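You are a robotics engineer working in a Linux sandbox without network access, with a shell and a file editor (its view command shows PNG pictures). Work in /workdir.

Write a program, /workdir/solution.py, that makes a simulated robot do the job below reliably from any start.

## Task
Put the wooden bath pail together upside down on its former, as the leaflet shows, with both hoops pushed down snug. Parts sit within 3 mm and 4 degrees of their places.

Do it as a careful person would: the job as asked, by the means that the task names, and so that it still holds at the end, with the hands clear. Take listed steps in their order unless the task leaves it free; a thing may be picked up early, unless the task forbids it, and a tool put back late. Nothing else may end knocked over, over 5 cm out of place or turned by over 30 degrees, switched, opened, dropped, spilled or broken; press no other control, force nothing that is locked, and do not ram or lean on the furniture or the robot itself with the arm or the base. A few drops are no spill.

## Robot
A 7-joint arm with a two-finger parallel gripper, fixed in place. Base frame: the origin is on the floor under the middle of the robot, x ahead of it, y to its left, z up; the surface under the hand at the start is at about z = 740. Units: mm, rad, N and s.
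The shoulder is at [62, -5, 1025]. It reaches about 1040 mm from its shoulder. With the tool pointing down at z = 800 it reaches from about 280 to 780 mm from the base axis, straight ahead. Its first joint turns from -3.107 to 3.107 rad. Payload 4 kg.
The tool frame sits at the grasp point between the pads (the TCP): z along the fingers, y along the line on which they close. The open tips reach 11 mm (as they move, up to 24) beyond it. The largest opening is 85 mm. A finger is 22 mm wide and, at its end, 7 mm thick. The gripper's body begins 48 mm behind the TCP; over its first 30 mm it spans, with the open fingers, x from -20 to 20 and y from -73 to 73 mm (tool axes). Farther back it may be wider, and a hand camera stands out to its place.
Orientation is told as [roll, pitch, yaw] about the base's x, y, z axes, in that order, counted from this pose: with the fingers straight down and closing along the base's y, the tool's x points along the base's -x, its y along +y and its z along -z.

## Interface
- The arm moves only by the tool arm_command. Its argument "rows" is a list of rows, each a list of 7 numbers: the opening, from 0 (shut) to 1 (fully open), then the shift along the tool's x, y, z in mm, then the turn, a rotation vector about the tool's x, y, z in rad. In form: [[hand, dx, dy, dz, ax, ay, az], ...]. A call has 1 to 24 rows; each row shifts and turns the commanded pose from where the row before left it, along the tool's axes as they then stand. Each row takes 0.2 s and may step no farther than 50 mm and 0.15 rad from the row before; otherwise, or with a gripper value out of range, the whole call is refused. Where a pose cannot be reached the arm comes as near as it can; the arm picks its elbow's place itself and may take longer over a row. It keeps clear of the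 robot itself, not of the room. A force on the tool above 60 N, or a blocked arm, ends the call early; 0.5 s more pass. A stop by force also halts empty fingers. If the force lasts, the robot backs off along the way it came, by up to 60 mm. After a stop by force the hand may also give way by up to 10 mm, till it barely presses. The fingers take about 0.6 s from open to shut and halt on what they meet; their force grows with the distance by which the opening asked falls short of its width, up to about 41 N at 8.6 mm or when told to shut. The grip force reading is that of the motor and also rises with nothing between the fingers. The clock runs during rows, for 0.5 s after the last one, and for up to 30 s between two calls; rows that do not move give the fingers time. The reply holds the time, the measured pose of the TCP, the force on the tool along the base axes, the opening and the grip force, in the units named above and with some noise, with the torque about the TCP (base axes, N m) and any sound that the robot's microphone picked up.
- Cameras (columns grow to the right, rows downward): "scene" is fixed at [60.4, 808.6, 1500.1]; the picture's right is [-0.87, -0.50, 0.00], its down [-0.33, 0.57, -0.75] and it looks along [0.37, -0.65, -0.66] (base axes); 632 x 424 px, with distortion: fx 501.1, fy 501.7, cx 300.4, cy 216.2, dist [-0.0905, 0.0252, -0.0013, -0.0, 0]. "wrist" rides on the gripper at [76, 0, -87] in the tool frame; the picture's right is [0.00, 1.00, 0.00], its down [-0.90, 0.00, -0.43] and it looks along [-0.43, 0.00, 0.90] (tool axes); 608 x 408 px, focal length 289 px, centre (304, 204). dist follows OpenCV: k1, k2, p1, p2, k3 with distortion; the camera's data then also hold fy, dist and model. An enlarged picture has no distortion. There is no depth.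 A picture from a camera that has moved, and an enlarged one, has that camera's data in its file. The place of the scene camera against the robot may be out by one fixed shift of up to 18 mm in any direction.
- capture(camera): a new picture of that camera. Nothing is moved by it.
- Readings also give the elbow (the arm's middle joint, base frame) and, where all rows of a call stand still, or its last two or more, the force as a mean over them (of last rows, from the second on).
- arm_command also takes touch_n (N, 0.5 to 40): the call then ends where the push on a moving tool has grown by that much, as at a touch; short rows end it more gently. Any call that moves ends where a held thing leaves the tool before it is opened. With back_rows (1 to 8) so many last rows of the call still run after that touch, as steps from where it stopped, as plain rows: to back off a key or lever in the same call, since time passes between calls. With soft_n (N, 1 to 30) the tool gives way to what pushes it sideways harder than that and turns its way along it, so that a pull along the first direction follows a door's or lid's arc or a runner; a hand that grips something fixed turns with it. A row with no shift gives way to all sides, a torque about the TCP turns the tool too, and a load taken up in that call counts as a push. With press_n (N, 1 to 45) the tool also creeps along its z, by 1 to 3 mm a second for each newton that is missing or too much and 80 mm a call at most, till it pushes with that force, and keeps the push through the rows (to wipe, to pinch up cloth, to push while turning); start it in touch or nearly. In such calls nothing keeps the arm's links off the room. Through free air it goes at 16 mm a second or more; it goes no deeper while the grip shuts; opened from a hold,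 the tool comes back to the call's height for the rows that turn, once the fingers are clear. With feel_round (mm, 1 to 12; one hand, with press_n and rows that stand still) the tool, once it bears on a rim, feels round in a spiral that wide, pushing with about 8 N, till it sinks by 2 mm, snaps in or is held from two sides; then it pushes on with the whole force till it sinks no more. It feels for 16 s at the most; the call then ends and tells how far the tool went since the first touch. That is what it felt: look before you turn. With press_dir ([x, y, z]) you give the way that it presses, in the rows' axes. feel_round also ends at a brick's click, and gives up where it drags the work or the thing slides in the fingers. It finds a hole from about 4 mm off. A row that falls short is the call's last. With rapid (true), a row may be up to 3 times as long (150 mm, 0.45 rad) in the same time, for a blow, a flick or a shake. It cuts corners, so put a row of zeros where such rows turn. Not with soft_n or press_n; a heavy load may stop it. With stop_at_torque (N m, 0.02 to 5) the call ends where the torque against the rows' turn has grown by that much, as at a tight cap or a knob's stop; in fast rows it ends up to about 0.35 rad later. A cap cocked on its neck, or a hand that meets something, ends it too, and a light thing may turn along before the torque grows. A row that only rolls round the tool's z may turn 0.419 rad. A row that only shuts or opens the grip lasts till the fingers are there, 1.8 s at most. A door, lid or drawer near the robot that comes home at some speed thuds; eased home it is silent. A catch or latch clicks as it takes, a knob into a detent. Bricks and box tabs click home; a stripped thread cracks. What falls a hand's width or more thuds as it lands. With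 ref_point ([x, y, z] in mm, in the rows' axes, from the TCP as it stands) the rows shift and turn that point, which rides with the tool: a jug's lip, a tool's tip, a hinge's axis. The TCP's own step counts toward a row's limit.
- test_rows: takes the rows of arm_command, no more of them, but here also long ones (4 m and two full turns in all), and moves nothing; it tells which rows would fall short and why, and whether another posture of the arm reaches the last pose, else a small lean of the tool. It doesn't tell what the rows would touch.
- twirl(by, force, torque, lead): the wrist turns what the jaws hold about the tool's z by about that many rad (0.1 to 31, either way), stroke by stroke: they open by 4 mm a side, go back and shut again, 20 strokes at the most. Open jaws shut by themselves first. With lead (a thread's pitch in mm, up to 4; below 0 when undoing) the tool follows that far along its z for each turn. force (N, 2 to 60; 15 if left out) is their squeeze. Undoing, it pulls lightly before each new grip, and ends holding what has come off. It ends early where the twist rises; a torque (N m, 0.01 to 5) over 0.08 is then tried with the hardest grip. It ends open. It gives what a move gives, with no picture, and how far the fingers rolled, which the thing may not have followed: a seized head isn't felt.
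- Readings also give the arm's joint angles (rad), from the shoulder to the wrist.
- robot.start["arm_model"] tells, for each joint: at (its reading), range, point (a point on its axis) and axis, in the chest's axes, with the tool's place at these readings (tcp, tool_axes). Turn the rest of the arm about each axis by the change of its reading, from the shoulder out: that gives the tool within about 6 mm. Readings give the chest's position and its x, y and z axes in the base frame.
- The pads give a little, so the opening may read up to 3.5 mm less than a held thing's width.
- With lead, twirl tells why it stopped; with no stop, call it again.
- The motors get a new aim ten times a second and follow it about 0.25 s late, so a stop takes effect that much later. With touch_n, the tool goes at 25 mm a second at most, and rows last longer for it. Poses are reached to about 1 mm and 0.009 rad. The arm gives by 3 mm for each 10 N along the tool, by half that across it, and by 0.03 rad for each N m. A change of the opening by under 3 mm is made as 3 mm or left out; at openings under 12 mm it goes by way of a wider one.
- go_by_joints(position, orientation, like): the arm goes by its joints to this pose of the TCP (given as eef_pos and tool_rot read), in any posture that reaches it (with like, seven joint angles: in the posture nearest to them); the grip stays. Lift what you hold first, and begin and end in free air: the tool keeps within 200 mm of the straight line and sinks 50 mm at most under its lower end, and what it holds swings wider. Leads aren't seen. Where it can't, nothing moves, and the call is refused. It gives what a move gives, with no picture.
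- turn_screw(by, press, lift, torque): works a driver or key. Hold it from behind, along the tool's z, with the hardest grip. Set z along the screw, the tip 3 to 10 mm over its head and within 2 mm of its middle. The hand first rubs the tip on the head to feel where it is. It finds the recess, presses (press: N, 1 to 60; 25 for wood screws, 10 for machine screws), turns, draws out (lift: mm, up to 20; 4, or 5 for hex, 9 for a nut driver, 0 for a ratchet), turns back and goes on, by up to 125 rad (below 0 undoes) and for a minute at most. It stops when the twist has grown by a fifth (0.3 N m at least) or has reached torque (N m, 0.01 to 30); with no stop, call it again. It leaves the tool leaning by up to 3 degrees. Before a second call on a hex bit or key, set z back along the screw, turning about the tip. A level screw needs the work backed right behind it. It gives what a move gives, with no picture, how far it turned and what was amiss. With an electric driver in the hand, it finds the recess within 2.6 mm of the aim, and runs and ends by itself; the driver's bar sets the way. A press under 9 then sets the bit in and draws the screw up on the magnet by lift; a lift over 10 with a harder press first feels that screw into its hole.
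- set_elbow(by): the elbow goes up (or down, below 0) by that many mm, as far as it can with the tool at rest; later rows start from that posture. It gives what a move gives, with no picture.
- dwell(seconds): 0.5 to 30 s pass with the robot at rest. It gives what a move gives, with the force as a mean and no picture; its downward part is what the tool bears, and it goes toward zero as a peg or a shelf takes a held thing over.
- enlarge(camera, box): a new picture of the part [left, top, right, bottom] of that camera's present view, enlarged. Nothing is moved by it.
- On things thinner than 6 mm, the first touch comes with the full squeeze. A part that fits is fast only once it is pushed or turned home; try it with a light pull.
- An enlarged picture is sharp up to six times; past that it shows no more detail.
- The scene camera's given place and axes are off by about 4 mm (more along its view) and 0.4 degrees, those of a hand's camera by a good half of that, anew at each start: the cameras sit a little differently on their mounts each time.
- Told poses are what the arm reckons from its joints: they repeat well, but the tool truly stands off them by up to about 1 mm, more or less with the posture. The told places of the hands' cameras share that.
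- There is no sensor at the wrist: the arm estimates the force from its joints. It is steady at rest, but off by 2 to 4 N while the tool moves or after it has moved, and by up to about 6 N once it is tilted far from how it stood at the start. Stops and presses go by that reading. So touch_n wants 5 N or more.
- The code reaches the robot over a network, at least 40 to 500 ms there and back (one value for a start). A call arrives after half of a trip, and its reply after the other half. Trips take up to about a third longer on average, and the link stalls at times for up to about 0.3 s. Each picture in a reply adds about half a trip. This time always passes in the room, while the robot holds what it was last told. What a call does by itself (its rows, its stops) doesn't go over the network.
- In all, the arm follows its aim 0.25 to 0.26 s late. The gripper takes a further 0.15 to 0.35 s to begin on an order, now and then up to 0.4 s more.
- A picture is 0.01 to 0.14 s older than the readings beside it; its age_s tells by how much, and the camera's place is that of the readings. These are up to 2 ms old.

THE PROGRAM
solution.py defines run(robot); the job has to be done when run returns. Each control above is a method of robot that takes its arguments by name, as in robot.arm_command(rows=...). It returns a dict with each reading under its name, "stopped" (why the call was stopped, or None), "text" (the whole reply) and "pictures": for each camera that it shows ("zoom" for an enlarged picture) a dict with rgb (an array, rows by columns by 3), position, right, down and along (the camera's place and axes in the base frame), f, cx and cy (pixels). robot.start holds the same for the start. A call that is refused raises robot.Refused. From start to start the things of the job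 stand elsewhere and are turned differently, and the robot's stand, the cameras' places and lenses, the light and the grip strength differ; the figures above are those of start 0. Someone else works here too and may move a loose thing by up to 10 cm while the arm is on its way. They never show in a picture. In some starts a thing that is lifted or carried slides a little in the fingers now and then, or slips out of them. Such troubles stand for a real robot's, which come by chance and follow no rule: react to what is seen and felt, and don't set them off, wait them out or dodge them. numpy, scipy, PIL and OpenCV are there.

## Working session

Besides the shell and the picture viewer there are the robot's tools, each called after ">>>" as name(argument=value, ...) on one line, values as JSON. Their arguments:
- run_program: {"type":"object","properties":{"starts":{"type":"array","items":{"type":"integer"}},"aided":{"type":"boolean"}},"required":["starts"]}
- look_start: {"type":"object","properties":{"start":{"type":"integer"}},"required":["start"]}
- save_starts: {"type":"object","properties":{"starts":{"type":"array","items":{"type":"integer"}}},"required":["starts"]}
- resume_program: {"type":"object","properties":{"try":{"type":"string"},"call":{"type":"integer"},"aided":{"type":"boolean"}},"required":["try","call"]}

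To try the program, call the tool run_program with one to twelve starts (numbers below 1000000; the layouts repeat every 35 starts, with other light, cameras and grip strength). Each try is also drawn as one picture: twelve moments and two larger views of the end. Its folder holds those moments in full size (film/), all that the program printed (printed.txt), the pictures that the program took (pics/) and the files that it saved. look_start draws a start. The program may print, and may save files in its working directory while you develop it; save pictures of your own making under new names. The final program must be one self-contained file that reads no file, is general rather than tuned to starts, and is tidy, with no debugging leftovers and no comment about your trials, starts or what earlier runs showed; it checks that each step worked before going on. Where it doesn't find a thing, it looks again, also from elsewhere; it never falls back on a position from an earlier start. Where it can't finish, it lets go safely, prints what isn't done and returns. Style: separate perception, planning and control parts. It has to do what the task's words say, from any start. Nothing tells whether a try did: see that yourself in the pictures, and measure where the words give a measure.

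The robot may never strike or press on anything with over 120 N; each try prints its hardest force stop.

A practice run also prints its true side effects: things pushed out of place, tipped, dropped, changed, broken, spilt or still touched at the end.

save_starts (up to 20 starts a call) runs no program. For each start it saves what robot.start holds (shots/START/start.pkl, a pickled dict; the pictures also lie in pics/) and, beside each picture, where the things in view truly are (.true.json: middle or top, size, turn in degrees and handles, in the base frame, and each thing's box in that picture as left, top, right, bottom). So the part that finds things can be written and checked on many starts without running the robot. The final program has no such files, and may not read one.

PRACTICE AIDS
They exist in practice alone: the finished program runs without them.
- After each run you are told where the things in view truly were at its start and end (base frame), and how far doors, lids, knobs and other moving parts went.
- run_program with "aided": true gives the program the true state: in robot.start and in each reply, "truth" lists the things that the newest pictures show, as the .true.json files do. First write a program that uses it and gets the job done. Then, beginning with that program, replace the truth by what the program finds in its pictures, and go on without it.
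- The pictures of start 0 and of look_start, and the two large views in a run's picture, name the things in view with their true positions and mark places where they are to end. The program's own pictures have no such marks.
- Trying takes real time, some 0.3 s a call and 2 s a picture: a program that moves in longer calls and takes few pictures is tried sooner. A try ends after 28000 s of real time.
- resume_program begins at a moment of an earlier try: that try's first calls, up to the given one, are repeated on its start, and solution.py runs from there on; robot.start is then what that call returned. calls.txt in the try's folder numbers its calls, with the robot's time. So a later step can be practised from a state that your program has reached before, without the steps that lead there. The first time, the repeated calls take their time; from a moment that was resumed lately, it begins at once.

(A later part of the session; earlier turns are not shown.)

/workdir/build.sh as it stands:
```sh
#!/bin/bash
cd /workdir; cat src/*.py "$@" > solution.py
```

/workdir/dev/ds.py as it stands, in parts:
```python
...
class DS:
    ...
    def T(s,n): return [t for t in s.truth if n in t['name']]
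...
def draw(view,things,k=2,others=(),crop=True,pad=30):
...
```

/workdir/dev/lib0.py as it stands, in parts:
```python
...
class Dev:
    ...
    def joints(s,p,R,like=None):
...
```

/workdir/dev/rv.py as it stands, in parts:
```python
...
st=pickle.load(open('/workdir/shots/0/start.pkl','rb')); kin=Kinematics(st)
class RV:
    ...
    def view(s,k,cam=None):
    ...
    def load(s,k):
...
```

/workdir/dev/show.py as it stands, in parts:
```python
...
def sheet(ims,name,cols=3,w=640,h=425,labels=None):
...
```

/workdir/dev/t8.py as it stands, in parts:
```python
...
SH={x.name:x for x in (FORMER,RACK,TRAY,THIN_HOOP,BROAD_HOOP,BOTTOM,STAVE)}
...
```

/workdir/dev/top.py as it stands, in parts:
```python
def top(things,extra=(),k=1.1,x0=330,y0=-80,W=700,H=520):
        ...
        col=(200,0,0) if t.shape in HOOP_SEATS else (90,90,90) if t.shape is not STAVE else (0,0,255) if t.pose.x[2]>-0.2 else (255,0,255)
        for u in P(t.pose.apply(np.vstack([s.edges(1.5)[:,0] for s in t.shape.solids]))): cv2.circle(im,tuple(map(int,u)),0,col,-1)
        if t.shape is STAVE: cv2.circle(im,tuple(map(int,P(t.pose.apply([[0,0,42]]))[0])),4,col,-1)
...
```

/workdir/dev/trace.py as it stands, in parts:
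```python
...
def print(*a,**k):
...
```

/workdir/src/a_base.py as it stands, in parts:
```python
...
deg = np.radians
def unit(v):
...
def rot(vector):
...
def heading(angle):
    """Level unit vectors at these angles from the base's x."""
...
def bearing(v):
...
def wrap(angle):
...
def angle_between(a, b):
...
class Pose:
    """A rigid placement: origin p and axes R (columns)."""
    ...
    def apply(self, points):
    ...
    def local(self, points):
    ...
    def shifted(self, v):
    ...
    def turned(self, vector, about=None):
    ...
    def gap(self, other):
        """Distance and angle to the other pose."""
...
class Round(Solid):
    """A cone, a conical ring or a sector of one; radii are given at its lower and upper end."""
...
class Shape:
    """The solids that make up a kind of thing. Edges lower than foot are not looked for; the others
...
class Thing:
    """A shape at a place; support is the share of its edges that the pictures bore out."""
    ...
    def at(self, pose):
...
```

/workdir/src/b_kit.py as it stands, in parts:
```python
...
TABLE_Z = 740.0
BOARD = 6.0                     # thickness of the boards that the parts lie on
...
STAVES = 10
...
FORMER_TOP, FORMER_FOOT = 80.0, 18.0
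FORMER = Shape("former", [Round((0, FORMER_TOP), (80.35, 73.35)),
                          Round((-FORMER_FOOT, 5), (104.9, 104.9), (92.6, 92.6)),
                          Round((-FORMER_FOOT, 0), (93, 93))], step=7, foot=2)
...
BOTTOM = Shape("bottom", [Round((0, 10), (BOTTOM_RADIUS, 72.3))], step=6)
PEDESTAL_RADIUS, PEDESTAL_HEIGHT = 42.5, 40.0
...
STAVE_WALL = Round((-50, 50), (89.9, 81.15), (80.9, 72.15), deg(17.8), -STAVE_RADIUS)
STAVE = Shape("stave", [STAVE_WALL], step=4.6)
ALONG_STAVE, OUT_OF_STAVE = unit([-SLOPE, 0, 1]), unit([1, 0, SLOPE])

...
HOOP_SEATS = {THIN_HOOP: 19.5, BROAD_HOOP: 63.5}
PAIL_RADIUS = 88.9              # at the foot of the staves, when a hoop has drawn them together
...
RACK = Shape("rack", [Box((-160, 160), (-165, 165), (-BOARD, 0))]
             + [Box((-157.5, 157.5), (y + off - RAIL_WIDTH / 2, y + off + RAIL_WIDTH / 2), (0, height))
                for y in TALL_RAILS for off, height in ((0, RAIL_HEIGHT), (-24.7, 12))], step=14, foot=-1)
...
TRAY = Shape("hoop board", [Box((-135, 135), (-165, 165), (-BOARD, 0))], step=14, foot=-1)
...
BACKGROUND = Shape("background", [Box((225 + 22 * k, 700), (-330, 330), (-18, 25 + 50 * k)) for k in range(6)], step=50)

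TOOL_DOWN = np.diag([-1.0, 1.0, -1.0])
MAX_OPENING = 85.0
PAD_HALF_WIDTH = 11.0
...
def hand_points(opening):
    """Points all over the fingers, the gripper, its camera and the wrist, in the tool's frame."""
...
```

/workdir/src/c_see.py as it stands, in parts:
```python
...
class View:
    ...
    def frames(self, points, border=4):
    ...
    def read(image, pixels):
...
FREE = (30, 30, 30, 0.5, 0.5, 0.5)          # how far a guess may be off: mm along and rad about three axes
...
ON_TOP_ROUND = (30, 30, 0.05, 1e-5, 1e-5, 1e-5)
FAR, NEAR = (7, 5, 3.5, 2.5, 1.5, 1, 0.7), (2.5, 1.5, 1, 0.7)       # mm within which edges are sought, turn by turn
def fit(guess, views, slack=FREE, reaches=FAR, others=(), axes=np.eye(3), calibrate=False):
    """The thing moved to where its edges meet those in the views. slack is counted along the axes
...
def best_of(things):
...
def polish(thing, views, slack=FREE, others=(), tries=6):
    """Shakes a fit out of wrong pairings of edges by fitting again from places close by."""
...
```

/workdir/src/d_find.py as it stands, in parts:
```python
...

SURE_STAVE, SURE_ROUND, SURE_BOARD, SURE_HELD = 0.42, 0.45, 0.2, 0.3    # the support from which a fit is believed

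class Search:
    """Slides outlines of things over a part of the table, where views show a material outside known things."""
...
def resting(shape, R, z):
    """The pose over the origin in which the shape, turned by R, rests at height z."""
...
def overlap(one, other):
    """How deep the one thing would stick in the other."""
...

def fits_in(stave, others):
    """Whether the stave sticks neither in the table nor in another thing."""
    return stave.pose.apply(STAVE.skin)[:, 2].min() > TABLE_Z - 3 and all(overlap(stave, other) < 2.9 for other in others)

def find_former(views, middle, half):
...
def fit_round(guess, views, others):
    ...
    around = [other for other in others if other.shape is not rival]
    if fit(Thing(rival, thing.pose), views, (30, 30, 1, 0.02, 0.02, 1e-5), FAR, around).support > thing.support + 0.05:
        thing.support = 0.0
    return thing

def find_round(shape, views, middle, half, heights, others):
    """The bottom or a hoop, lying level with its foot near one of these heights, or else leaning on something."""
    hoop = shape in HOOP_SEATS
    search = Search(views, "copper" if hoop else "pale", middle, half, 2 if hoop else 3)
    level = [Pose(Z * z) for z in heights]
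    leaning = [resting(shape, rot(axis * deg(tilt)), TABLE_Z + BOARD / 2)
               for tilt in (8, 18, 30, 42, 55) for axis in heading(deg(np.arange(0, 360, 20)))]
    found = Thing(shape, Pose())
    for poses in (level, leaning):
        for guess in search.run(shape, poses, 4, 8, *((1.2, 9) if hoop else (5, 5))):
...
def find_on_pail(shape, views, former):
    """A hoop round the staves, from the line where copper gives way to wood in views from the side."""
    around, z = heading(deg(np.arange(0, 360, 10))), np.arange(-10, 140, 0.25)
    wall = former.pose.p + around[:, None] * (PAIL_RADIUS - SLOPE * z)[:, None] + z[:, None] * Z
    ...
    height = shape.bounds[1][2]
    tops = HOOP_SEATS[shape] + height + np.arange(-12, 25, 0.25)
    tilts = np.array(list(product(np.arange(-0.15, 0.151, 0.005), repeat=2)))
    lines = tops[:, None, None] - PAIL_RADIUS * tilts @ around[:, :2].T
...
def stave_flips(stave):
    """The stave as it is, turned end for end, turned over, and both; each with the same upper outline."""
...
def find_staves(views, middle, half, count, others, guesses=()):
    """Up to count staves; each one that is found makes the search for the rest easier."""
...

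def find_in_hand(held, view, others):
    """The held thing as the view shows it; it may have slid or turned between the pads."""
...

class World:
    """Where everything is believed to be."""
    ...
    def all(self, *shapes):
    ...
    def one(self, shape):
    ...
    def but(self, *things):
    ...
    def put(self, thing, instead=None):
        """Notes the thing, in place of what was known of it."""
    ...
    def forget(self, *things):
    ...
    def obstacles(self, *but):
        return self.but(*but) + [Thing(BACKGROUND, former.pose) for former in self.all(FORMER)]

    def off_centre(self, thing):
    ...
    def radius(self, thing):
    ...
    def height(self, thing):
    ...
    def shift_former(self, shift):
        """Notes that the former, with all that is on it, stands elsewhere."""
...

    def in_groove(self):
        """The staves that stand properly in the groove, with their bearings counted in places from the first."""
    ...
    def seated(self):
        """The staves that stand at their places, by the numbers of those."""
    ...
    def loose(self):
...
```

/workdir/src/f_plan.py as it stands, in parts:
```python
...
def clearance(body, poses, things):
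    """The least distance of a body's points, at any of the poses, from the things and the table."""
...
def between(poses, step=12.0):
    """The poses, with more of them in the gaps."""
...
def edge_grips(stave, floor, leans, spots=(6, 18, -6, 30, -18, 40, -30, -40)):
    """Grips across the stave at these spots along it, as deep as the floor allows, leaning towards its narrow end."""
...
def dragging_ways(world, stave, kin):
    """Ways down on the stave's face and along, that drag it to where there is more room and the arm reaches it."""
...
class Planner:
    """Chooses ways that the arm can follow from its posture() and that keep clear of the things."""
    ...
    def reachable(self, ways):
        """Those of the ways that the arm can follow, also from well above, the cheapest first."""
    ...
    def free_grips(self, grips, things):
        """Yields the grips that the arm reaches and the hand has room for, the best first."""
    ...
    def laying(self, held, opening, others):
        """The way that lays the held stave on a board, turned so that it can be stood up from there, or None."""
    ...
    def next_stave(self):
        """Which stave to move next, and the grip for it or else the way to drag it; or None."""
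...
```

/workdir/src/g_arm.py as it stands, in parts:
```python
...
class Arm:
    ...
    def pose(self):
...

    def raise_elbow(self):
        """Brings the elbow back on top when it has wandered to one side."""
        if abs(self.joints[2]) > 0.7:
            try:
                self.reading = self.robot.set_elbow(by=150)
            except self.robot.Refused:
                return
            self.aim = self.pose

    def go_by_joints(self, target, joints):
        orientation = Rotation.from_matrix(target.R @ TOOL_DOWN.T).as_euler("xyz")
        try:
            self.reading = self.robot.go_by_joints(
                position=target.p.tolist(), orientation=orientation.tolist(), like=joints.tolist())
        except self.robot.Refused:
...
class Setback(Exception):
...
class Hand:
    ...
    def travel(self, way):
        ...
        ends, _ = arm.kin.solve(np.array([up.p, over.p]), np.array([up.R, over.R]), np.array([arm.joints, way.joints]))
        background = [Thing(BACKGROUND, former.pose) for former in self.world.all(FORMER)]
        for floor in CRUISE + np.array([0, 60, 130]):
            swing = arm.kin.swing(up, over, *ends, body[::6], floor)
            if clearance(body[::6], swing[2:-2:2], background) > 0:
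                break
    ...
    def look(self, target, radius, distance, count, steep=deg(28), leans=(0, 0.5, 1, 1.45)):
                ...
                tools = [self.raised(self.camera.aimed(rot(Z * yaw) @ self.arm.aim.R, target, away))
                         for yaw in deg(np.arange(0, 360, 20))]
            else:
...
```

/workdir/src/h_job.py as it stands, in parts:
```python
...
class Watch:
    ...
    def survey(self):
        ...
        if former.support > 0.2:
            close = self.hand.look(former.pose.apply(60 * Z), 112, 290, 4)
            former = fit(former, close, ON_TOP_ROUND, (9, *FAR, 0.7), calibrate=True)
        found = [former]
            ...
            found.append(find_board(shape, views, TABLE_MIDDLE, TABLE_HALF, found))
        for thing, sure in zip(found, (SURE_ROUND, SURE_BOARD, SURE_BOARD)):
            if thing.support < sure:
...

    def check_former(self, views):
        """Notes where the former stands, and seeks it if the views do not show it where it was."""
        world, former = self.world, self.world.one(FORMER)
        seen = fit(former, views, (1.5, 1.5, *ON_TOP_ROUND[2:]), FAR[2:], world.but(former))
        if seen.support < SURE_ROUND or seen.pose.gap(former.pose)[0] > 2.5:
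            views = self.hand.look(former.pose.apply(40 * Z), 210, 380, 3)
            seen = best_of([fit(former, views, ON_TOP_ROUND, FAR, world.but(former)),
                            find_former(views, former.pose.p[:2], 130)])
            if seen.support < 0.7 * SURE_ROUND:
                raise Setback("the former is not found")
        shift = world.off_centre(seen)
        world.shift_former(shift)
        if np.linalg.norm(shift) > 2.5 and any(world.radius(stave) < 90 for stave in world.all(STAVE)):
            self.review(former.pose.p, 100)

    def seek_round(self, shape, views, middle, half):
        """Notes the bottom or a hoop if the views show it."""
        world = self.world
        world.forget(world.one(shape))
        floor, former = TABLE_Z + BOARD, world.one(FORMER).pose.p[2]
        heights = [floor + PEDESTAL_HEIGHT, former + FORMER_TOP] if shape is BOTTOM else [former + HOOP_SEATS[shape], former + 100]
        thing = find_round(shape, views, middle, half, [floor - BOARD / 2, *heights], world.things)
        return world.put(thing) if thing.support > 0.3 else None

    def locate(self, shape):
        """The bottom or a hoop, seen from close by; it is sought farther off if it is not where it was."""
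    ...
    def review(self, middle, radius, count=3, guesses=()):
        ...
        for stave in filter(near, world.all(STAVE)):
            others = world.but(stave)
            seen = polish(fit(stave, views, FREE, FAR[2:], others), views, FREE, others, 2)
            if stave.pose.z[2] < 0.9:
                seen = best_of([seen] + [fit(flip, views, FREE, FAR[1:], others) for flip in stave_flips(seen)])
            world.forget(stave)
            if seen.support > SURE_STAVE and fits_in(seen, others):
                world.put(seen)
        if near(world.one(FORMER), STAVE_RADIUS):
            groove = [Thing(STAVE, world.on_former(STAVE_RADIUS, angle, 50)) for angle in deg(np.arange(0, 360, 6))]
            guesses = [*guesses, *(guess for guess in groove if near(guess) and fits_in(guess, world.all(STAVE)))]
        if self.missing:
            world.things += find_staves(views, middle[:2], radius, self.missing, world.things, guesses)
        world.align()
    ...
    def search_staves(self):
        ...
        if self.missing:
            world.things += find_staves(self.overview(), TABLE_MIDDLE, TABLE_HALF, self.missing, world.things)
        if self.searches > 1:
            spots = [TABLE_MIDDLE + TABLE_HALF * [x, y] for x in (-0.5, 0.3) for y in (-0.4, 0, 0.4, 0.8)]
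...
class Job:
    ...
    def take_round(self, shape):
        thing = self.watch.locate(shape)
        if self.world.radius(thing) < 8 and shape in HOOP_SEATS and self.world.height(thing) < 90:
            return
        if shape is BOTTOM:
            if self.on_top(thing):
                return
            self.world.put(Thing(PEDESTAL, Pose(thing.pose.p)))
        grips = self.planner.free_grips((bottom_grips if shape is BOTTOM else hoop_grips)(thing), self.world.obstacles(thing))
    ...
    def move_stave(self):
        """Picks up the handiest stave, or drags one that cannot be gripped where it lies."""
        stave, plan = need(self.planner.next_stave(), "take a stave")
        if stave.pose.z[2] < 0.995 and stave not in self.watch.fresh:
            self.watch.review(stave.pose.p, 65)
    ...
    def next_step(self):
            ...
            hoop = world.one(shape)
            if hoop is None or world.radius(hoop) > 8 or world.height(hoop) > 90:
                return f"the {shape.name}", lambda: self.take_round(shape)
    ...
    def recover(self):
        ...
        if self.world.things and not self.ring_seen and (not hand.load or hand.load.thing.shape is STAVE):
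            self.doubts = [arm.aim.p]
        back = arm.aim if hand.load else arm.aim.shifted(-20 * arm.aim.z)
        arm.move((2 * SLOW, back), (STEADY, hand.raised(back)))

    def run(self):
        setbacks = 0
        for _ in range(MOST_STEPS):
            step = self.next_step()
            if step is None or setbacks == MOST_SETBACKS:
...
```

```bash
cd /workdir && python3 dev/rv.py 021_start1 "[106,136,137,138]" 2 700; grep -n -A45 "inhand broad" runs/021_start1/trace.txt | cut -c1-170 | head -70
```

```text
276:924   inhand broad hoop[509.9 162.8 888.9] t15.5 s0.38 |e[  3.5  -0.9 -12.5] t0 y7 d [ 1.  -0.3 14.5] [ -0.5 -15.1  -0. ]
277-924   former d[ 0.8 -0.5] s0.56
278-930   ease True [-1.1 -1.7 -0.3] F [ 1.7 -0.4 -1.2]
279-930   put broad hoop[509.5 163.  821.5] t0.0 s0.00 |e[  0.5   0.  -79.5] t0 y7
280-934 == push_hoop call 464 pic 139 cpu33
281-934 == gauge call 464 pic 139 cpu33
282-948   former d[-0.3 -0.1] s0.42
283-952    set_elbow [0.98, 0.1, 0.79, 1.75, -0.13, 1.18, -2.77] -> [0.983, 0.099, 0.791, 1.749, -0.127, 1.178, -2.772]
284-962 == review call 477 pic 145 cpu34
285-974   put stave[585.8 137.9 807.8] t1.7 s0.45 r82.7 y-19 |e[ 1.8 -1.1 -0.2] t0 y-18
286-974   put stave[510.5 241.9 806.3] t0.2 s0.58 r79.1 y90 |e[ 1.5 -1.1 -1.7] t0 y90
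287-974   put stave[463.4 229.1 806.9] t1.6 s0.69 r79.3 y124 |e[ 0.4  1.1 -1.1] t0 y125
288-974   put stave[434.6 188.7 806.3] t0.5 s0.69 r76.8 y161 |e[ 0.6  0.7 -1.7] t0 y162
289-974   put stave[433.1 139.  807.6] t2.1 s0.71 r77.7 y-163 |e[-0.9 -0.  -0.4] t0 y-162
290-974   put stave[461.8  97.9 807.2] t1.8 s0.62 r79.1 y-127 |e[-1.2 -2.1 -0.8] t0 y-126
291-974   put stave[585.2 185.9 807.2] t0.9 s0.43 r81.6 y18 |e[ 1.2 -2.1 -0.8] t0 y18
292-974   put stave[508.   82.3 806.6] t1.5 s0.42 r80.5 y-90 |e[-1.  -2.7 -1.4] t0 y-90
293-974 == locate call 483 pic 148 cpu36
294-987   put broad hoop[509.7 171.  731. ] t1.7 s0.81 |e[   6.6    6.7 -111. ] t17 y6
295-1001   put broad hoop[509.  175.1 748. ] t8.0 s0.79 |e[  4.9  10.3 -94.1] t17 y6
296-1001   SETBACK the broad hoop is not round the staves
297-1001 == recover call 495 pic 154 cpu38
298-1003 == move_stave call 496 pic 154 cpu38
299-1003   SETBACK there is no way to take a stave
300-1003 == recover call 496 pic 154 cpu38
301-1005 == move_stave call 497 pic 154 cpu38
302-1005   SETBACK there is no way to take a stave
303-1005 == recover call 497 pic 154 cpu39
304-1007 == move_stave call 498 pic 154 cpu39
305-1007   SETBACK there is no way to take a stave
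306-1007 == recover call 498 pic 154 cpu39
307-1009 == move_stave call 499 pic 154 cpu39
308-1009   SETBACK there is no way to take a stave
309-1009 == recover call 499 pic 154 cpu39
310-1011 == move_stave call 500 pic 154 cpu40
311-1011   SETBACK there is no way to take a stave
312-1011 == recover call 500 pic 154 cpu40
313-1012 == move_stave call 501 pic 154 cpu40
314-1012   SETBACK there is no way to take a stave
315-1012 == recover call 501 pic 154 cpu40
316-1014 == move_stave call 502 pic 154 cpu40
317-1014   SETBACK there is no way to take a stave
318-1014 == recover call 502 pic 154 cpu41
319-1016 == move_stave call 503 pic 154 cpu41
320-1016   SETBACK there is no way to take a stave
321-1016 == recover call 503 pic 154 cpu41
```

View /workdir/v/a.png

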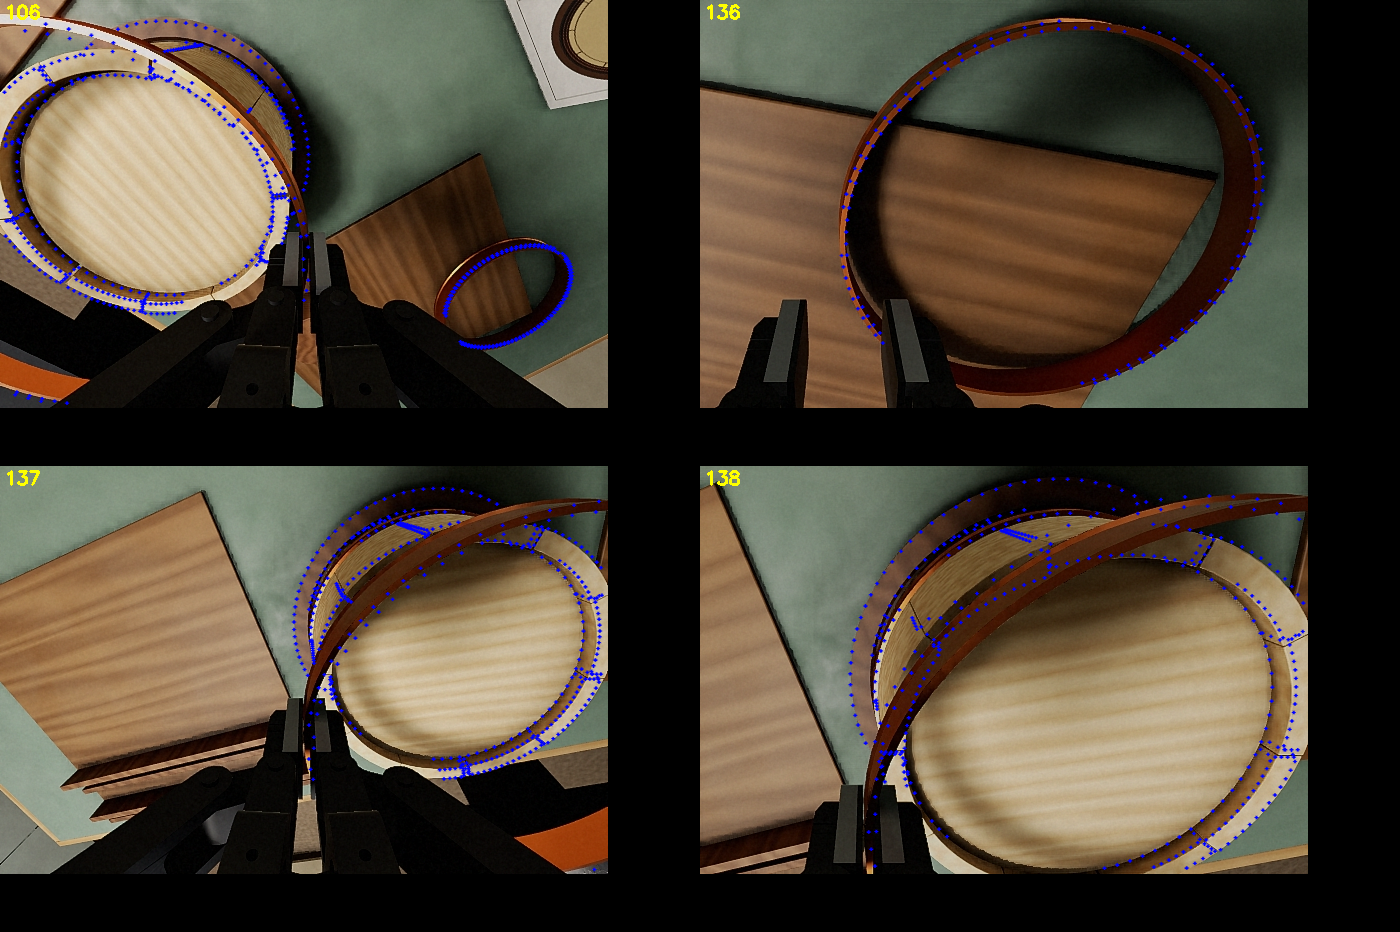

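```bash
cd /workdir && cp -r src src_v2 && python3 - <<'E'
import re
def sub(f,a,b):
    s=open(f).read(); assert s.count(a)==1,(f,a,s.count(a)); open(f,'w').write(s.replace(a,b))
K,D,P,G,H=['src/'+n for n in('b_kit.py','d_find.py','f_plan.py','g_arm.py','h_job.py')]
sub(K,'''ALONG_STAVE, OUT''','''HELD_STAVE = Shape("stave", [STAVE_WALL], least=20)         # in the fingers, its short edges tell the most
PAIL = Shape("former", [*FORMER.solids[1:], Round(**{"z": (0, 100), "outer": STAVE_WALL.outer, "inner": STAVE_WALL.inner})],
             step=7, foot=2)
ALONG_STAVE, OUT'''.replace('Round(**{"z": (0, 100), "outer": STAVE_WALL.outer, "inner": STAVE_WALL.inner})],\n             step','Round((0, 100), STAVE_WALL.outer, STAVE_WALL.inner)], step'))
sub(K,'''
TOOL_DOWN =''','''COLUMN = Thing(Shape("robot", [Round((TABLE_Z, 1200), (110, 110))], step=50), Pose((60, 0, 0)))

TOOL_DOWN =''')
# perception
sub(D,'''def fits_in(stave, others):
    """Whether the stave sticks neither in the table nor in another thing."""
    return stave.pose.apply(STAVE.skin)[:, 2].min() > TABLE_Z - 3 and all(overlap(stave, other) < 2.9 for other in others)''',
'''def fits_in(thing, others):
    """Whether the thing sticks neither in the table nor in another thing."""
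    return (thing.pose.apply(thing.shape.skin)[:, 2].min() > TABLE_Z - 3
            and all(overlap(thing, other) < 2.9 for other in others))''')
sub(D,'''    if fit(Thing(rival, thing.pose), views, (30, 30, 1, 0.02, 0.02, 1e-5), FAR, around).support > thing.support + 0.05:
        thing.support = 0.0''','''    instead = fit(Thing(rival, thing.pose), views, (30, 30, 1, 0.02, 0.02, 1e-5), FAR, around)
    if instead.support > thing.support + 0.05 or not fits_in(thing, [other for other in others if other.shape is FORMER]):
        thing.support = 0.0''')
sub(D,'''def find_round(shape, views, middle, half, heights, others):
    """The bottom or a hoop, lying level with its foot near one of these heights, or else leaning on something."""
    hoop = shape in HOOP_SEATS
    search = Search(views, "copper" if hoop else "pale", middle, half, 2 if hoop else 3)
    level = [Pose(Z * z) for z in heights]
    leaning = [resting(shape, rot(axis * deg(tilt)), TABLE_Z + BOARD / 2)
               for tilt in (8, 18, 30, 42, 55) for axis in heading(deg(np.arange(0, 360, 20)))]
    found = Thing(shape, Pose())
    for poses in (level, leaning):''','''def find_round(shape, views, middle, half, others):
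    """The bottom or a hoop: lying level on something, or else cocked on the former or leaning on the table."""
    hoop = shape in HOOP_SEATS
    search = Search(views, "copper" if hoop else "pale", middle, half, 2 if hoop else 3)
    floor, axes = TABLE_Z + BOARD / 2, heading(deg(np.arange(0, 360, 20)))
    top = TABLE_Z + FORMER_FOOT + (100 if hoop else FORMER_TOP)
    rest = TABLE_Z + (FORMER_FOOT + HOOP_SEATS[shape] if hoop else BOARD + PEDESTAL_HEIGHT)
    level = [Pose(Z * z) for z in (floor, rest, top)]
    aslant = ([Pose(Z * (top - 84 * np.sin(tilt)), rot(axis * tilt)) for tilt in deg([8, 15, 23]) for axis in axes]
              + [resting(shape, rot(axis * tilt), floor) for tilt in deg([8, 18, 30, 42, 55]) for axis in axes])
    found = Thing(shape, Pose())
    for poses in (level, aslant):''')
sub(D,'np.arange(-10, 140, 0.25)','np.arange(-20, 160, 0.25)')
sub(D,'np.arange(-12, 25, 0.25)','np.arange(-12, 38, 0.25)')
sub(D,'np.arange(-0.15, 0.151, 0.005)','np.arange(-0.24, 0.241, 0.008)')
s=open(D).read(); a=s.index('def find_in_hand'); b=s.index('class World')
open(D,'w').write(s[:a]+'''def find_again(stave, views, others):
    """The stave as new views show it, or None. It is believed to have moved only if that fits clearly better."""
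    firm = fit(stave, views, (1, 1, 0.5, 0.01, 0.01, 0.02), NEAR, others)
    free = polish(fit(stave, views, FREE, FAR[2:], others), views, FREE, others, 2)
    if stave.pose.z[2] < 0.9:
        free = best_of([free] + [fit(flip, views, FREE, FAR[1:], others) for flip in stave_flips(free)])
    if free.support > max(firm.support + 0.06, SURE_STAVE) and fits_in(free, others):
        return free
    return firm if firm.support > 0.85 * SURE_STAVE else None


def find_in_hand(held, view, others):
    """The held thing as the view shows it; it may have slid or turned between the pads."""
    guess = Thing(HELD_STAVE if held.shape is STAVE else held.shape, held.pose)
    axes, pads = view.tool.R, view.tool.apply(17 * Z)
    firm = fit(guess, [view], (0.4, 0.3, 0.4, 0.006, 0.006, 0.006), NEAR, others, axes)
    widest = 100 if held.shape is BOTTOM else 32
    slid = [fit(guess.at(held.pose.turned(view.tool.y * turn, pads).shifted(view.tool.z * out)),
                [view], (4, 0.6, 4, 0.03, 0.06, 0.02), FAR[2:], others, axes)
            for turn, out in product(deg(np.arange(-widest, widest + 1, 4)), (0, 4))]

    def merit(seen):
        slide = np.linalg.norm(seen.pose.apply(held.pose.local(pads)) - pads)
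        return seen.support - 0.5 * min(seen.pose.gap(held.pose)[1], 0.25) - 0.012 * slide - 0.04 * (seen is not firm)

    seen = max([firm, *slid], key=merit)
    return Thing(held.shape, seen.pose, seen.support)


'''+s[b:])
sub(D,'''        return self.but(*but) + [Thing(BACKGROUND, former.pose) for former in self.all(FORMER)]
''','''        return self.but(*but) + self.bounds()

    def bounds(self):
        """What hems in the room for the job."""
        return [COLUMN] + [Thing(BACKGROUND, former.pose) for former in self.all(FORMER)]
''')
sub(D,'''    def in_groove(self):''','''    def hooped(self):
        """Whether there is a hoop on the pail, in any way."""
        return any(self.radius(hoop) < 60 and self.height(hoop) > 0 for hoop in self.all(*HOOP_SEATS))

    def round_staves(self, hoop):
        """Whether the hoop's lower edge has gone past the staves' ends all round."""
        return self.radius(hoop) < 8 and self.height(hoop) + PAIL_RADIUS * angle_between(hoop.pose.z, Z) < 95

    def in_groove(self):''')
# control
sub(G,'''    def raise_elbow(self):
        """Brings the elbow back on top when it has wandered to one side."""
        if abs(self.joints[2]) > 0.7:
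            try:
                self.reading = self.robot.set_elbow(by=150)
            except self.robot.Refused:
                return
            self.aim = self.pose
''','''    def raise_elbow(self):
        """Brings the elbow back on top when it has wandered to one side."""
        if abs(self.joints[2]) > 0.7:
            with suppress(self.robot.Refused):
                self.reading = self.robot.set_elbow(by=150)
                self.aim = self.pose

    def untwist(self):
        """Goes by the joints to the usual posture, if the shoulder is turned away from the tool."""
        for reach in (370, 450, 320):
            if abs(wrap(self.joints[0] - bearing(self.aim.p))) > 1.3:
                target = Pose(reach * unit(self.aim.p * [1, 1, 0]) + (TABLE_Z + 380) * Z, TOOL_DOWN)
                self.go_by_joints(target, self.kin.follow([[target]])[0][0, 0])
''')
sub(G,'''        background = [Thing(BACKGROUND, former.pose) for former in self.world.all(FORMER)]
''','')
sub(G,'swing[2:-2:2], background)','swing[2:-2:2], self.world.bounds())')
sub(G,'for yaw in deg(np.arange(0, 360, 20))]','for yaw in deg(np.arange(-40, 41, 20))]')
# watch
sub(H,'''            close = self.hand.look(former.pose.apply(60 * Z), 112, 290, 4)
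            former = fit(former, close, ON_TOP_ROUND, (9, *FAR, 0.7), calibrate=True)''','''            close = self.hand.look(former.pose.apply(60 * Z), 112, 290, 5)
            former = fit(former, close + views, ON_TOP_ROUND, (9, *FAR, 0.7), calibrate=True)''')
s=open(H).read(); a=s.index('    def check_former'); b=s.index('    def locate')
open(H,'w').write(s[:a]+'''    def check_former(self, views):
        """Notes where the former stands, and seeks it if the views do not show it where it was."""
        world, former = self.world, self.world.one(FORMER)
        whole = len(world.seated()) == STAVES
        guess = Thing(PAIL if whole else FORMER, former.pose)
        others = world.but(former, *(world.all(STAVE) if whole else ()))
        seen = fit(guess, views, (1.5, 1.5, *ON_TOP_ROUND[2:]), FAR[2:], others)
        if seen.support < SURE_FORMER or seen.pose.gap(former.pose)[0] > 3:
            views = self.hand.look(former.pose.apply(40 * Z), 210, 380, 3)
            seen = best_of([fit(guess, views, ON_TOP_ROUND, FAR, others), find_former(views, former.pose.p[:2], 130)])
            if seen.support < SURE_FORMER:
                raise Setback("the former is not found")
        shift = world.off_centre(seen)
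        world.shift_former(shift)
        if np.linalg.norm(shift) > 3 and world.in_groove() and not world.hooped():
            self.review(former.pose.p, 100)

    def seek_round(self, shape, views, middle, half):
        """Notes the bottom or a hoop if the views show it."""
        world = self.world
        world.forget(world.one(shape))
        thing = find_round(shape, views, middle, half, world.things)
        return world.put(thing) if thing.support > 0.3 else None

'''+s[b:])
sub(D,'SURE_STAVE, SURE_ROUND, SURE_BOARD, SURE_HELD = 0.42, 0.45, 0.2, 0.3    # the support from which a fit is believed',
 '# The support from which a fit is believed.\nSURE_STAVE, SURE_ROUND, SURE_FORMER, SURE_BOARD, SURE_HELD = 0.42, 0.45, 0.3, 0.2, 0.3')
sub(H,'(SURE_ROUND, SURE_BOARD, SURE_BOARD)','(SURE_FORMER, SURE_BOARD, SURE_BOARD)')
sub(H,'''            others = world.but(stave)
            seen = polish(fit(stave, views, FREE, FAR[2:], others), views, FREE, others, 2)
            if stave.pose.z[2] < 0.9:
                seen = best_of([seen] + [fit(flip, views, FREE, FAR[1:], others) for flip in stave_flips(seen)])
            world.forget(stave)
            if seen.support > SURE_STAVE and fits_in(seen, others):
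                world.put(seen)
''','''            world.forget(stave)
            seen = find_again(stave, views, world.things)
            if seen:
                world.put(seen)
''')
sub(H,'self.missing, world.things, guesses)','self.missing, world.obstacles(), guesses)')
sub(H,'''            world.things += find_staves(self.overview(), TABLE_MIDDLE, TABLE_HALF, self.missing, world.things)
''','''            for guess in find_staves(self.overview(), TABLE_MIDDLE, TABLE_HALF, self.missing, world.obstacles()):
                self.review(guess.pose.p, 65, 3, [guess])
''')
sub(H,'''        if self.world.radius(thing) < 8 and shape in HOOP_SEATS and self.world.height(thing) < 90:
            return
        if shape is BOTTOM:
            if self.on_top(thing):
                return
''','''        if self.on_top(thing) if shape is BOTTOM else self.world.round_staves(thing):
            return
        if shape is BOTTOM:
''')
sub(H,'''        stave, plan = need(self.planner.next_stave(), "take a stave")
''','''        choice = self.planner.next_stave()
        if choice is None:
            self.world.forget(*self.world.loose())
        stave, plan = need(choice, "take a stave")
''')
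sub(H,"if hoop is None or world.radius(hoop) > 8 or world.height(hoop) > 90:","if hoop is None or not world.round_staves(hoop):")
sub(H,'''            self.doubts = [arm.aim.p]
''','''            self.doubts = [arm.aim.p]
        self.ring_seen = self.ring_seen and (self.world.hooped() or bool(hand.load))
''')
sub(H,'''        arm.move((2 * SLOW, back), (STEADY, hand.raised(back)))
''','''        arm.move((2 * SLOW, back), (STEADY, hand.raised(back)))
        arm.untwist()
''')
sub(H,'''        setbacks = 0
        for _ in''','''        setbacks = 0
        self.arm.untwist()
        for _ in''')
E
grep -n PAIL\ = src/b_kit.py; cat dev/t8.py | head -40; cat dev/resume.py
```

```text
28:PAIL = Shape("former", [*FORMER.solids[1:], Round((0, 100), STAVE_WALL.outer, STAVE_WALL.inner)], step=7, foot=2)
exec(open('/workdir/dev/ds.py').read())
st=pickle.load(open('/workdir/shots/0/start.pkl','rb')); kin=Kinematics(st); q=np.array(st['joint angles'])
SH={x.name:x for x in (FORMER,RACK,TRAY,THIN_HOOP,BROAD_HOOP,BOTTOM,STAVE)}
for s in eval(sys.argv[1]):
    w=World(); w.things=[Thing(SH[n],Pose(p,R)) for n,p,R in pickle.load(open(f'/workdir/dev/w{s}.pkl','rb'))]; P=Planner(kin,w,lambda:q)
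    t=time.time(); b=w.one(BOTTOM); w.put(Thing(PEDESTAL,Pose(b.pose.p)))
    g=next(P.free_grips(bottom_grips(b),w.obstacles(b)),None); w.forget(b)
    o=[s,'B',g and round(g.way.cost,1),g and bool(P.first_free(bottom_ways(w,g.held),hand_points(22),w.obstacles(),0.3))]
    w.put(Thing(BOTTOM,w.on_former(0,0,80)))
    for k in range(24):
        if not w.loose(): break
        r=P.next_stave()
        if not r: o.append(f'STUCK{len(w.loose())}'); break
        x,g=r
        if isinstance(g,Way): d=g.goal.p-g.poses[2].p; w.put(x.at(x.pose.shifted(d)),x); o.append(f'drag{d[:2].round()}'); continue
        w.forget(x); way=P.setting_down(g.held,g.opening); y=Thing(STAVE,way.goal@g.held); a=w.radius(y)<90
        y=w.put(y.at(y.pose.shifted(-Z*(w.height(y)-50 if a else 0.8))))
        o.append(('s' if a else f'[{"E" if g.width>30 else "F"}{"" if y.pose.z[2]>.9 else "lay"}{np.degrees(angle_between(x.pose.z,Z)):.0f} c{g.way.cost:.1f}]')+(f'{np.degrees(angle_between(x.pose.z,Z)):.0f}' if a and x.pose.z[2]<0.99 else ''))
    for sh in HOOP_SEATS:
        h=w.one(sh); g=next(P.free_grips(hoop_grips(h),w.obstacles(h)),None); w.forget(h)
        o+=['H',g and round(g.way.cost,1),g and bool(P.first_free(hoop_ways(w,g.held),hand_points(14),w.obstacles(*w.all(STAVE)),0.3))]
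        w.put(Thing(sh,w.on_former(0,0,HOOP_SEATS[sh])))
    for sh in HOOP_SEATS:
        h=w.one(sh); o.append(''.join('p' if P.first_free(pushing_ways(w,h,a,HOOP_SEATS[sh]+sh.bounds[1][2]-3),hand_points(0),w.obstacles(h,*w.all(STAVE)),0.3) else '-' for a in deg([0,90,180,270])))
    cam=Camera(st['pictures']['wrist'],Pose(st['eef_pos'],TOOL_DOWN)); c=w.on_former(0,0,50).p
    L=P.looks(viewpoints(cam,c,270,deg(50)*np.array([.85,1])),cam,hand_points(85),3,deg(50))
    o.append([round(np.degrees(bearing((l.goal@cam.told).p-c))) for l in L])
    print(*o,f'{time.time()-t:.0f}s',flush=True)

# ---- hot start from an earlier try (dev only)
import glob as _gl
_SH={x.name:x for x in (FORMER,RACK,TRAY,THIN_HOOP,BROAD_HOOP,BOTTOM,STAVE,PEDESTAL)}
def _hot(robot,candidates):
    now=robot.start
    for name,pic,t in candidates:
        if abs(now['t']-t)<1.5: break
    st=_pk.load(open(f"/workdir/shots/{int(name.split('start')[1])%35}/start.pkl",'rb'))
    r=_Robot(robot); r.start=st; j=Job(r); _J[0]=j; a=j.arm; a.reading=now; a.aim=a.pose; a.opening=float(min(a.width,85))
    e=_pk.load(open(f'/workdir/runs/{name}/views.pkl','rb'))[pic]
    j.hand.camera.told=Pose(*e['cam'][:2]); j.hand.camera.error=Pose(*e['cam'][2:])
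    import json; j.hand.camera.focal=json.load(open(f'/workdir/runs/{name}/pics/000_wrist.json')).get('f',289.4)
    j.world.things=[Thing(_SH[n],Pose(p,R),0.7) for n,p,R in e['world']]; j.calibrated=True
    return j
def _truth(tag):
    T=_TR[0]; f=[x for x in T if 'former' in x['name']]
    print(tag,[(x['name'][:5],x['centre'][2],x['tilt'],x['foot_top_z']) for x in T if 'copper' in x['name'] and x['centre'][2]>765],
          'r',np.mean([np.hypot(*(np.array(x['centre'])-f[0]['centre'])[:2]) for x in T if 'pail stave' in x['name']]).round(2) if f else None)
```

```bash
cd /workdir && python3 dev/t8.py "[29,19,3]" && cat > /tmp/s29.py <<'E'
exec(open('/workdir/dev/rv.py').read().split("if __name__")[0])
w=World(); w.things=[Thing(SH[n],Pose(p,R)) for n,p,R in pickle.load(open(f'/workdir/dev/w29.pkl','rb'))]
for t in w.all(STAVE):
    if t.pose.z[2]<0.99: print(t.pose.p, np.hypot(*(t.pose.p-[60,0,0])[:2]).round(), 'z',t.pose.z,'x',t.pose.x)
cv2.imwrite('/workdir/v/a.png',top(w.things,k=1.3,W=760,H=560))
E
python3 /tmp/s29.py
```

```text
29 B 0.2 True s s s s s s [Elay96 c1.8] [E85 c0.4] s [Elay88 c0.4] [E95 c0.7] s [Elay95 c4.1] [E95 c2.8] s STUCK1 H 0.8 True H 0.1 True pppp pppp [150, -30, -120] 12s
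19 B 0.4 True s s s s s s s s s drag[  0. -60.] [E95 c3.6] s H 2.7 True H 0.2 True -ppp -ppp [150, -60, -120] 3s
3 B 0.2 True s s s s s s s s [E88 c1.9] s drag[  0. -60.] [E95 c3.9] s H 0.1 True H 0.2 True pppp pppp [120, -30, -120] 3s
[611.76 410.54 761.02] 688.0 z [ 0.99  0.08 -0.1 ] x [0.1  0.06 0.99]
[512.01 344.17 750.86] 568.0 z [-0.11 -0.99  0.08] x [-0.25  0.1   0.96]
[527.62 525.36 757.27] 703.0 z [0.46 0.88 0.03] x [-0.    0.03 -1.  ]
[525.4  613.43 752.88] 770.0 z [-0.19  0.98 -0.09] x [ 0.06 -0.08 -0.99]Traceback (most recent call last):
  File "/tmp/s29.py", line 5, in <module>
    cv2.imwrite('/workdir/v/a.png',top(w.things,k=1.3,W=760,H=560))
                                   ~~~^^^^^^^^^^^^^^^^^^^^^^^^^^^^
  File "<string>", line 7, in top
TypeError: Solid.edges() missing 1 required positional argument: 'least'
```

View /workdir/v/a.png

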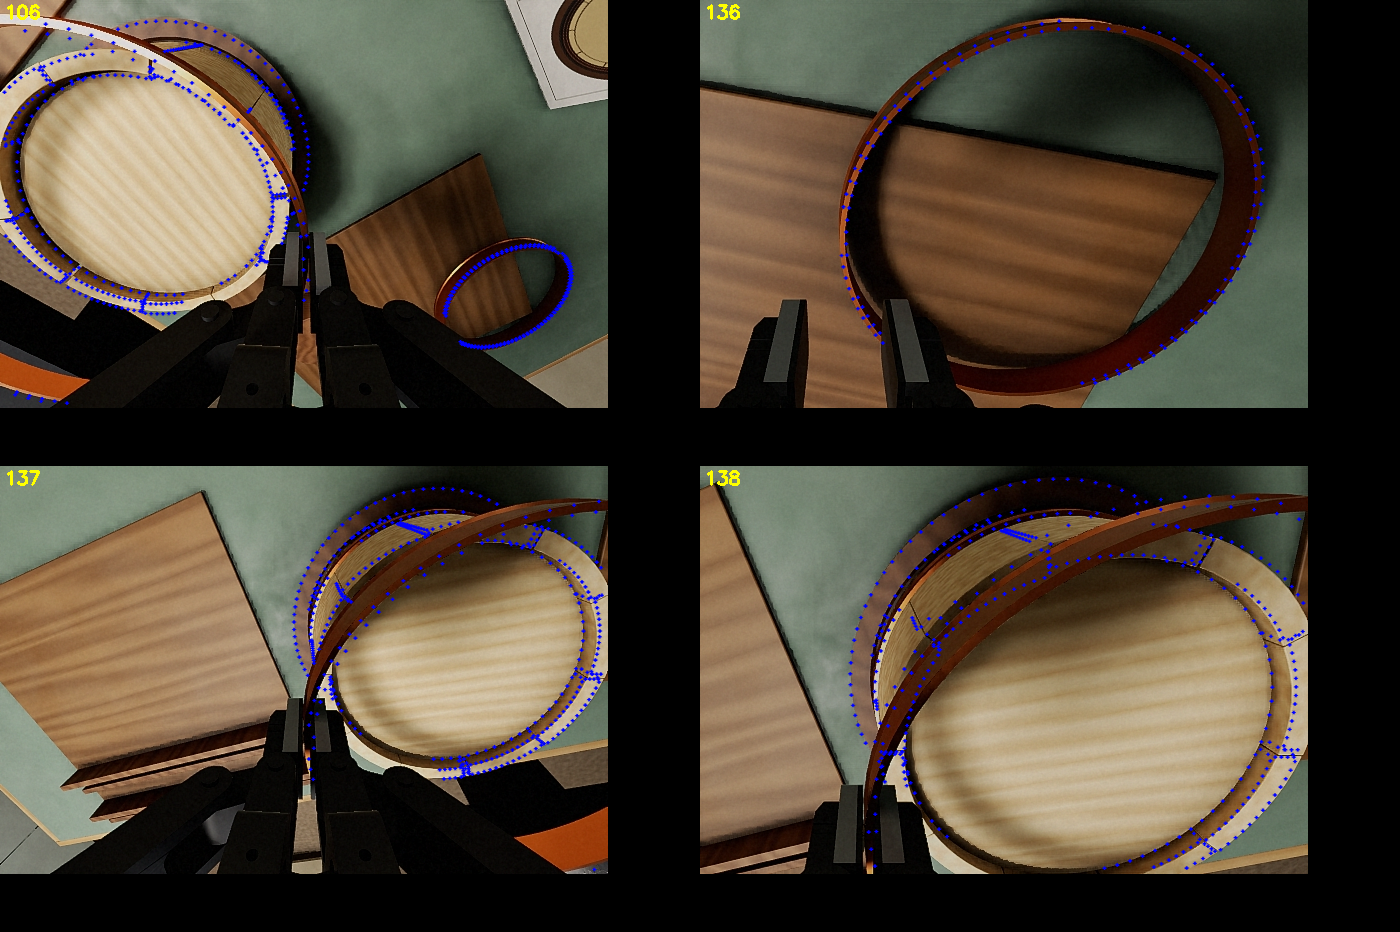

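```bash
cd /workdir && sed -i 's/s.edges(1.5)/s.edges(1.5,4)/' dev/top.py && python3 /tmp/s29.py >/dev/null && cat >> /tmp/s29.py <<'E'
q=np.array(st['joint angles']); P=Planner(kin,w,lambda:q)
far=max(w.all(STAVE),key=lambda t:t.pose.p[1]); w.forget(*[t for t in w.all(STAVE) if t is not far])
floor=w.all(RACK,TRAY)
for leans in ((0,),(-10,),(-20,),(-32,),(-45,),(24,)):
    g=edge_grips(far,floor,leans); r=P.reachable([x.way for x in g]); fg=list(P.free_grips(edge_grips(far,floor,leans),w.obstacles(far)))
    print(leans,len(g),len(r),len(fg),[bool(P.laying(x.held,x.opening,w.obstacles(far))) for x in fg[:4]])
d=dragging_ways(w,far,kin); r=P.reachable(d); print('drag',len(d),len(r),[round(clearance(hand_points(12),between(x.poses),w.obstacles(far)),1) for x in r[:8]])
print(w.one(RACK).pose.local(far.pose.apply(STAVE.skin)).min(0),w.one(RACK).pose.local(far.pose.apply(STAVE.skin)).max(0))
E
python3 /tmp/s29.py
```

```text
[611.76 410.54 761.02] 688.0 z [ 0.99  0.08 -0.1 ] x [0.1  0.06 0.99]
[512.01 344.17 750.86] 568.0 z [-0.11 -0.99  0.08] x [-0.25  0.1   0.96]
[527.62 525.36 757.27] 703.0 z [0.46 0.88 0.03] x [-0.    0.03 -1.  ]
[525.4  613.43 752.88] 770.0 z [-0.19  0.98 -0.09] x [ 0.06 -0.08 -0.99]
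(0,) 96 0 0 []
(-10,) 96 48 48 [True, True, True, True]
(-20,) 96 96 72 [True, True, True, True]
(-32,) 88 88 68 [True, True, True, True]
(-45,) 88 88 10 [True, True, True, True]
(24,) 96 0 0 []
drag 96 23 [np.float64(8.9), np.float64(8.9), np.float64(8.9), np.float64(8.9), np.float64(8.9), np.float64(8.9), np.float64(8.9), np.float64(8.9)]
[-193.14  -49.09    0.32] [-84.72  20.56  14.82]
```

View /workdir/v/a.png

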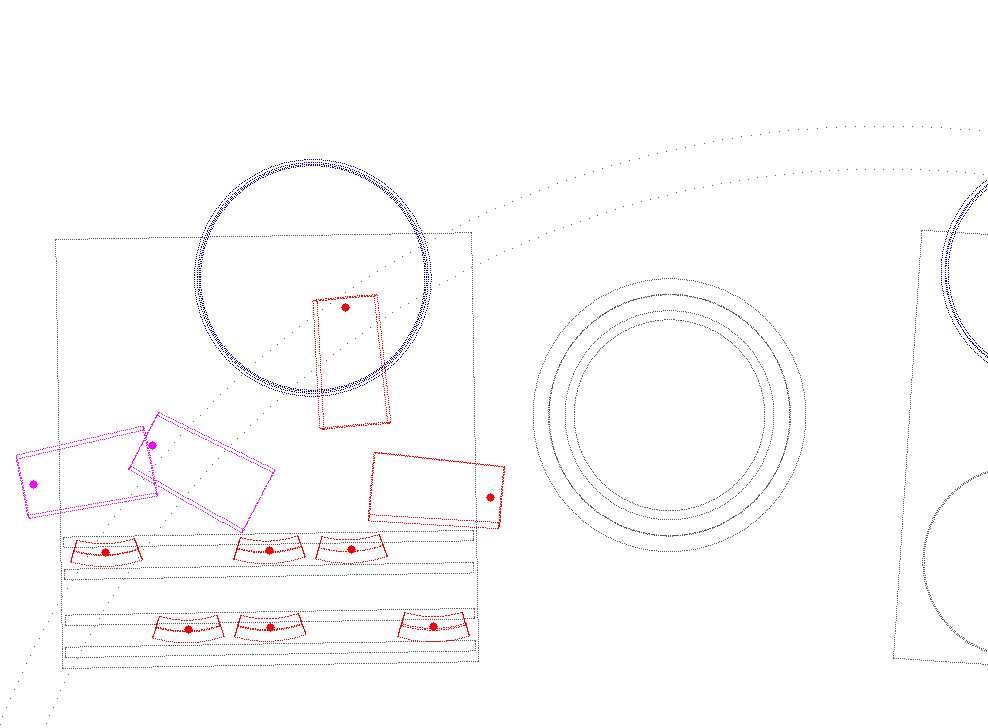

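```bash
cd /workdir && cat > /tmp/s29.py <<'E'
exec(open('/workdir/dev/rv.py').read().split("if __name__")[0])
w=World(); w.things=[Thing(SH[n],Pose(p,R)) for n,p,R in pickle.load(open(f'/workdir/dev/w29.pkl','rb'))]
q=np.array(st['joint angles']); P=Planner(kin,w,lambda:q)
far=min(w.all(STAVE),key=lambda t:t.pose.p[2]); w.forget(*[t for t in w.all(STAVE) if t is not far])
floor=w.all(RACK,TRAY)
for leans in ((0,),(-10,),(-20,),(-32,),(-45,),(24,)):
    g=edge_grips(far,floor,leans); r=P.reachable([x.way for x in g]); fg=list(P.free_grips(edge_grips(far,floor,leans),w.obstacles(far)))
    print(leans,len(g),len(r),len(fg),[bool(P.laying(x.held,x.opening,w.obstacles(far))) for x in fg[:4]])
d=dragging_ways(w,far,kin); r=P.reachable(d); print('drag',len(d),len(r),[round(clearance(hand_points(12),between(x.poses),w.obstacles(far)),1) for x in r[:8]])
print(w.one(RACK).pose.local(far.pose.apply(STAVE.skin)).min(0),w.one(RACK).pose.local(far.pose.apply(STAVE.skin)).max(0))
print([round(clearance(STAVE.core, between([far.pose, far.pose.shifted(35*h)]), w.obstacles(far)),1) for h in heading(deg(np.arange(0,360,30)))])
d=DS(29); print([ (t['centre'],t['tilt'],t['foot_top_z']) for t in d.T('pail stave') if t['tilt']>20])
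vs=[v for v in d.views if v.frames(far.pose.p[None],40)[0]]; vs.sort(key=lambda v:-v.focal/np.linalg.norm(v.pose.p-far.pose.p))
print(len(vs))
for v in vs[:2]: v.camera.error=Pose()
sheet([draw(v,[far],2,pad=120) for v in vs[:2]],'/workdir/v/a.png',2,600,500,[0,1])
E
python3 /tmp/s29.py
```

```text
(0,) 0 0 0 []
(-10,) 0 0 0 []
(-20,) 0 0 0 []
(-32,) 0 0 0 []
(-45,) 28 0 0 []
(24,) 0 0 0 []
drag 0 0 []
[ 76.89 -63.03  -7.66] [182.55  -2.47  14.09]
[np.float64(-2.8), np.float64(-2.8), np.float64(-2.8), np.float64(-2.8), np.float64(-2.8), np.float64(-3.9), np.float64(-4.0), np.float64(-4.0), np.float64(-2.8), np.float64(-2.8), np.float64(-2.9), np.float64(-2.8)]
[([524.0, 613.0, 752.0], 95, [737.0, 767.0]), ([611.0, 410.0, 762.0], 95, [746.0, 778.0]), ([527.0, 525.0, 757.0], 89, [746.0, 768.0]), ([513.0, 345.0, 752.0], 95, [737.0, 767.0])]
14
```

View /workdir/v/a.png

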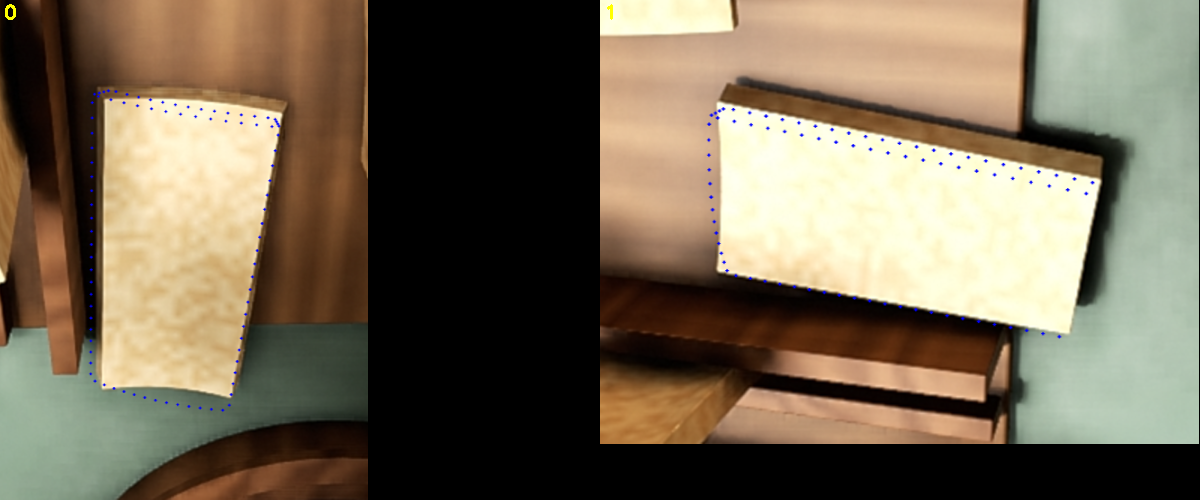

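```bash
cd /workdir && ./build.sh dev/trace.py && python3 -c "import ast;ast.parse(open('solution.py').read())"
```

```text
(no output)
```

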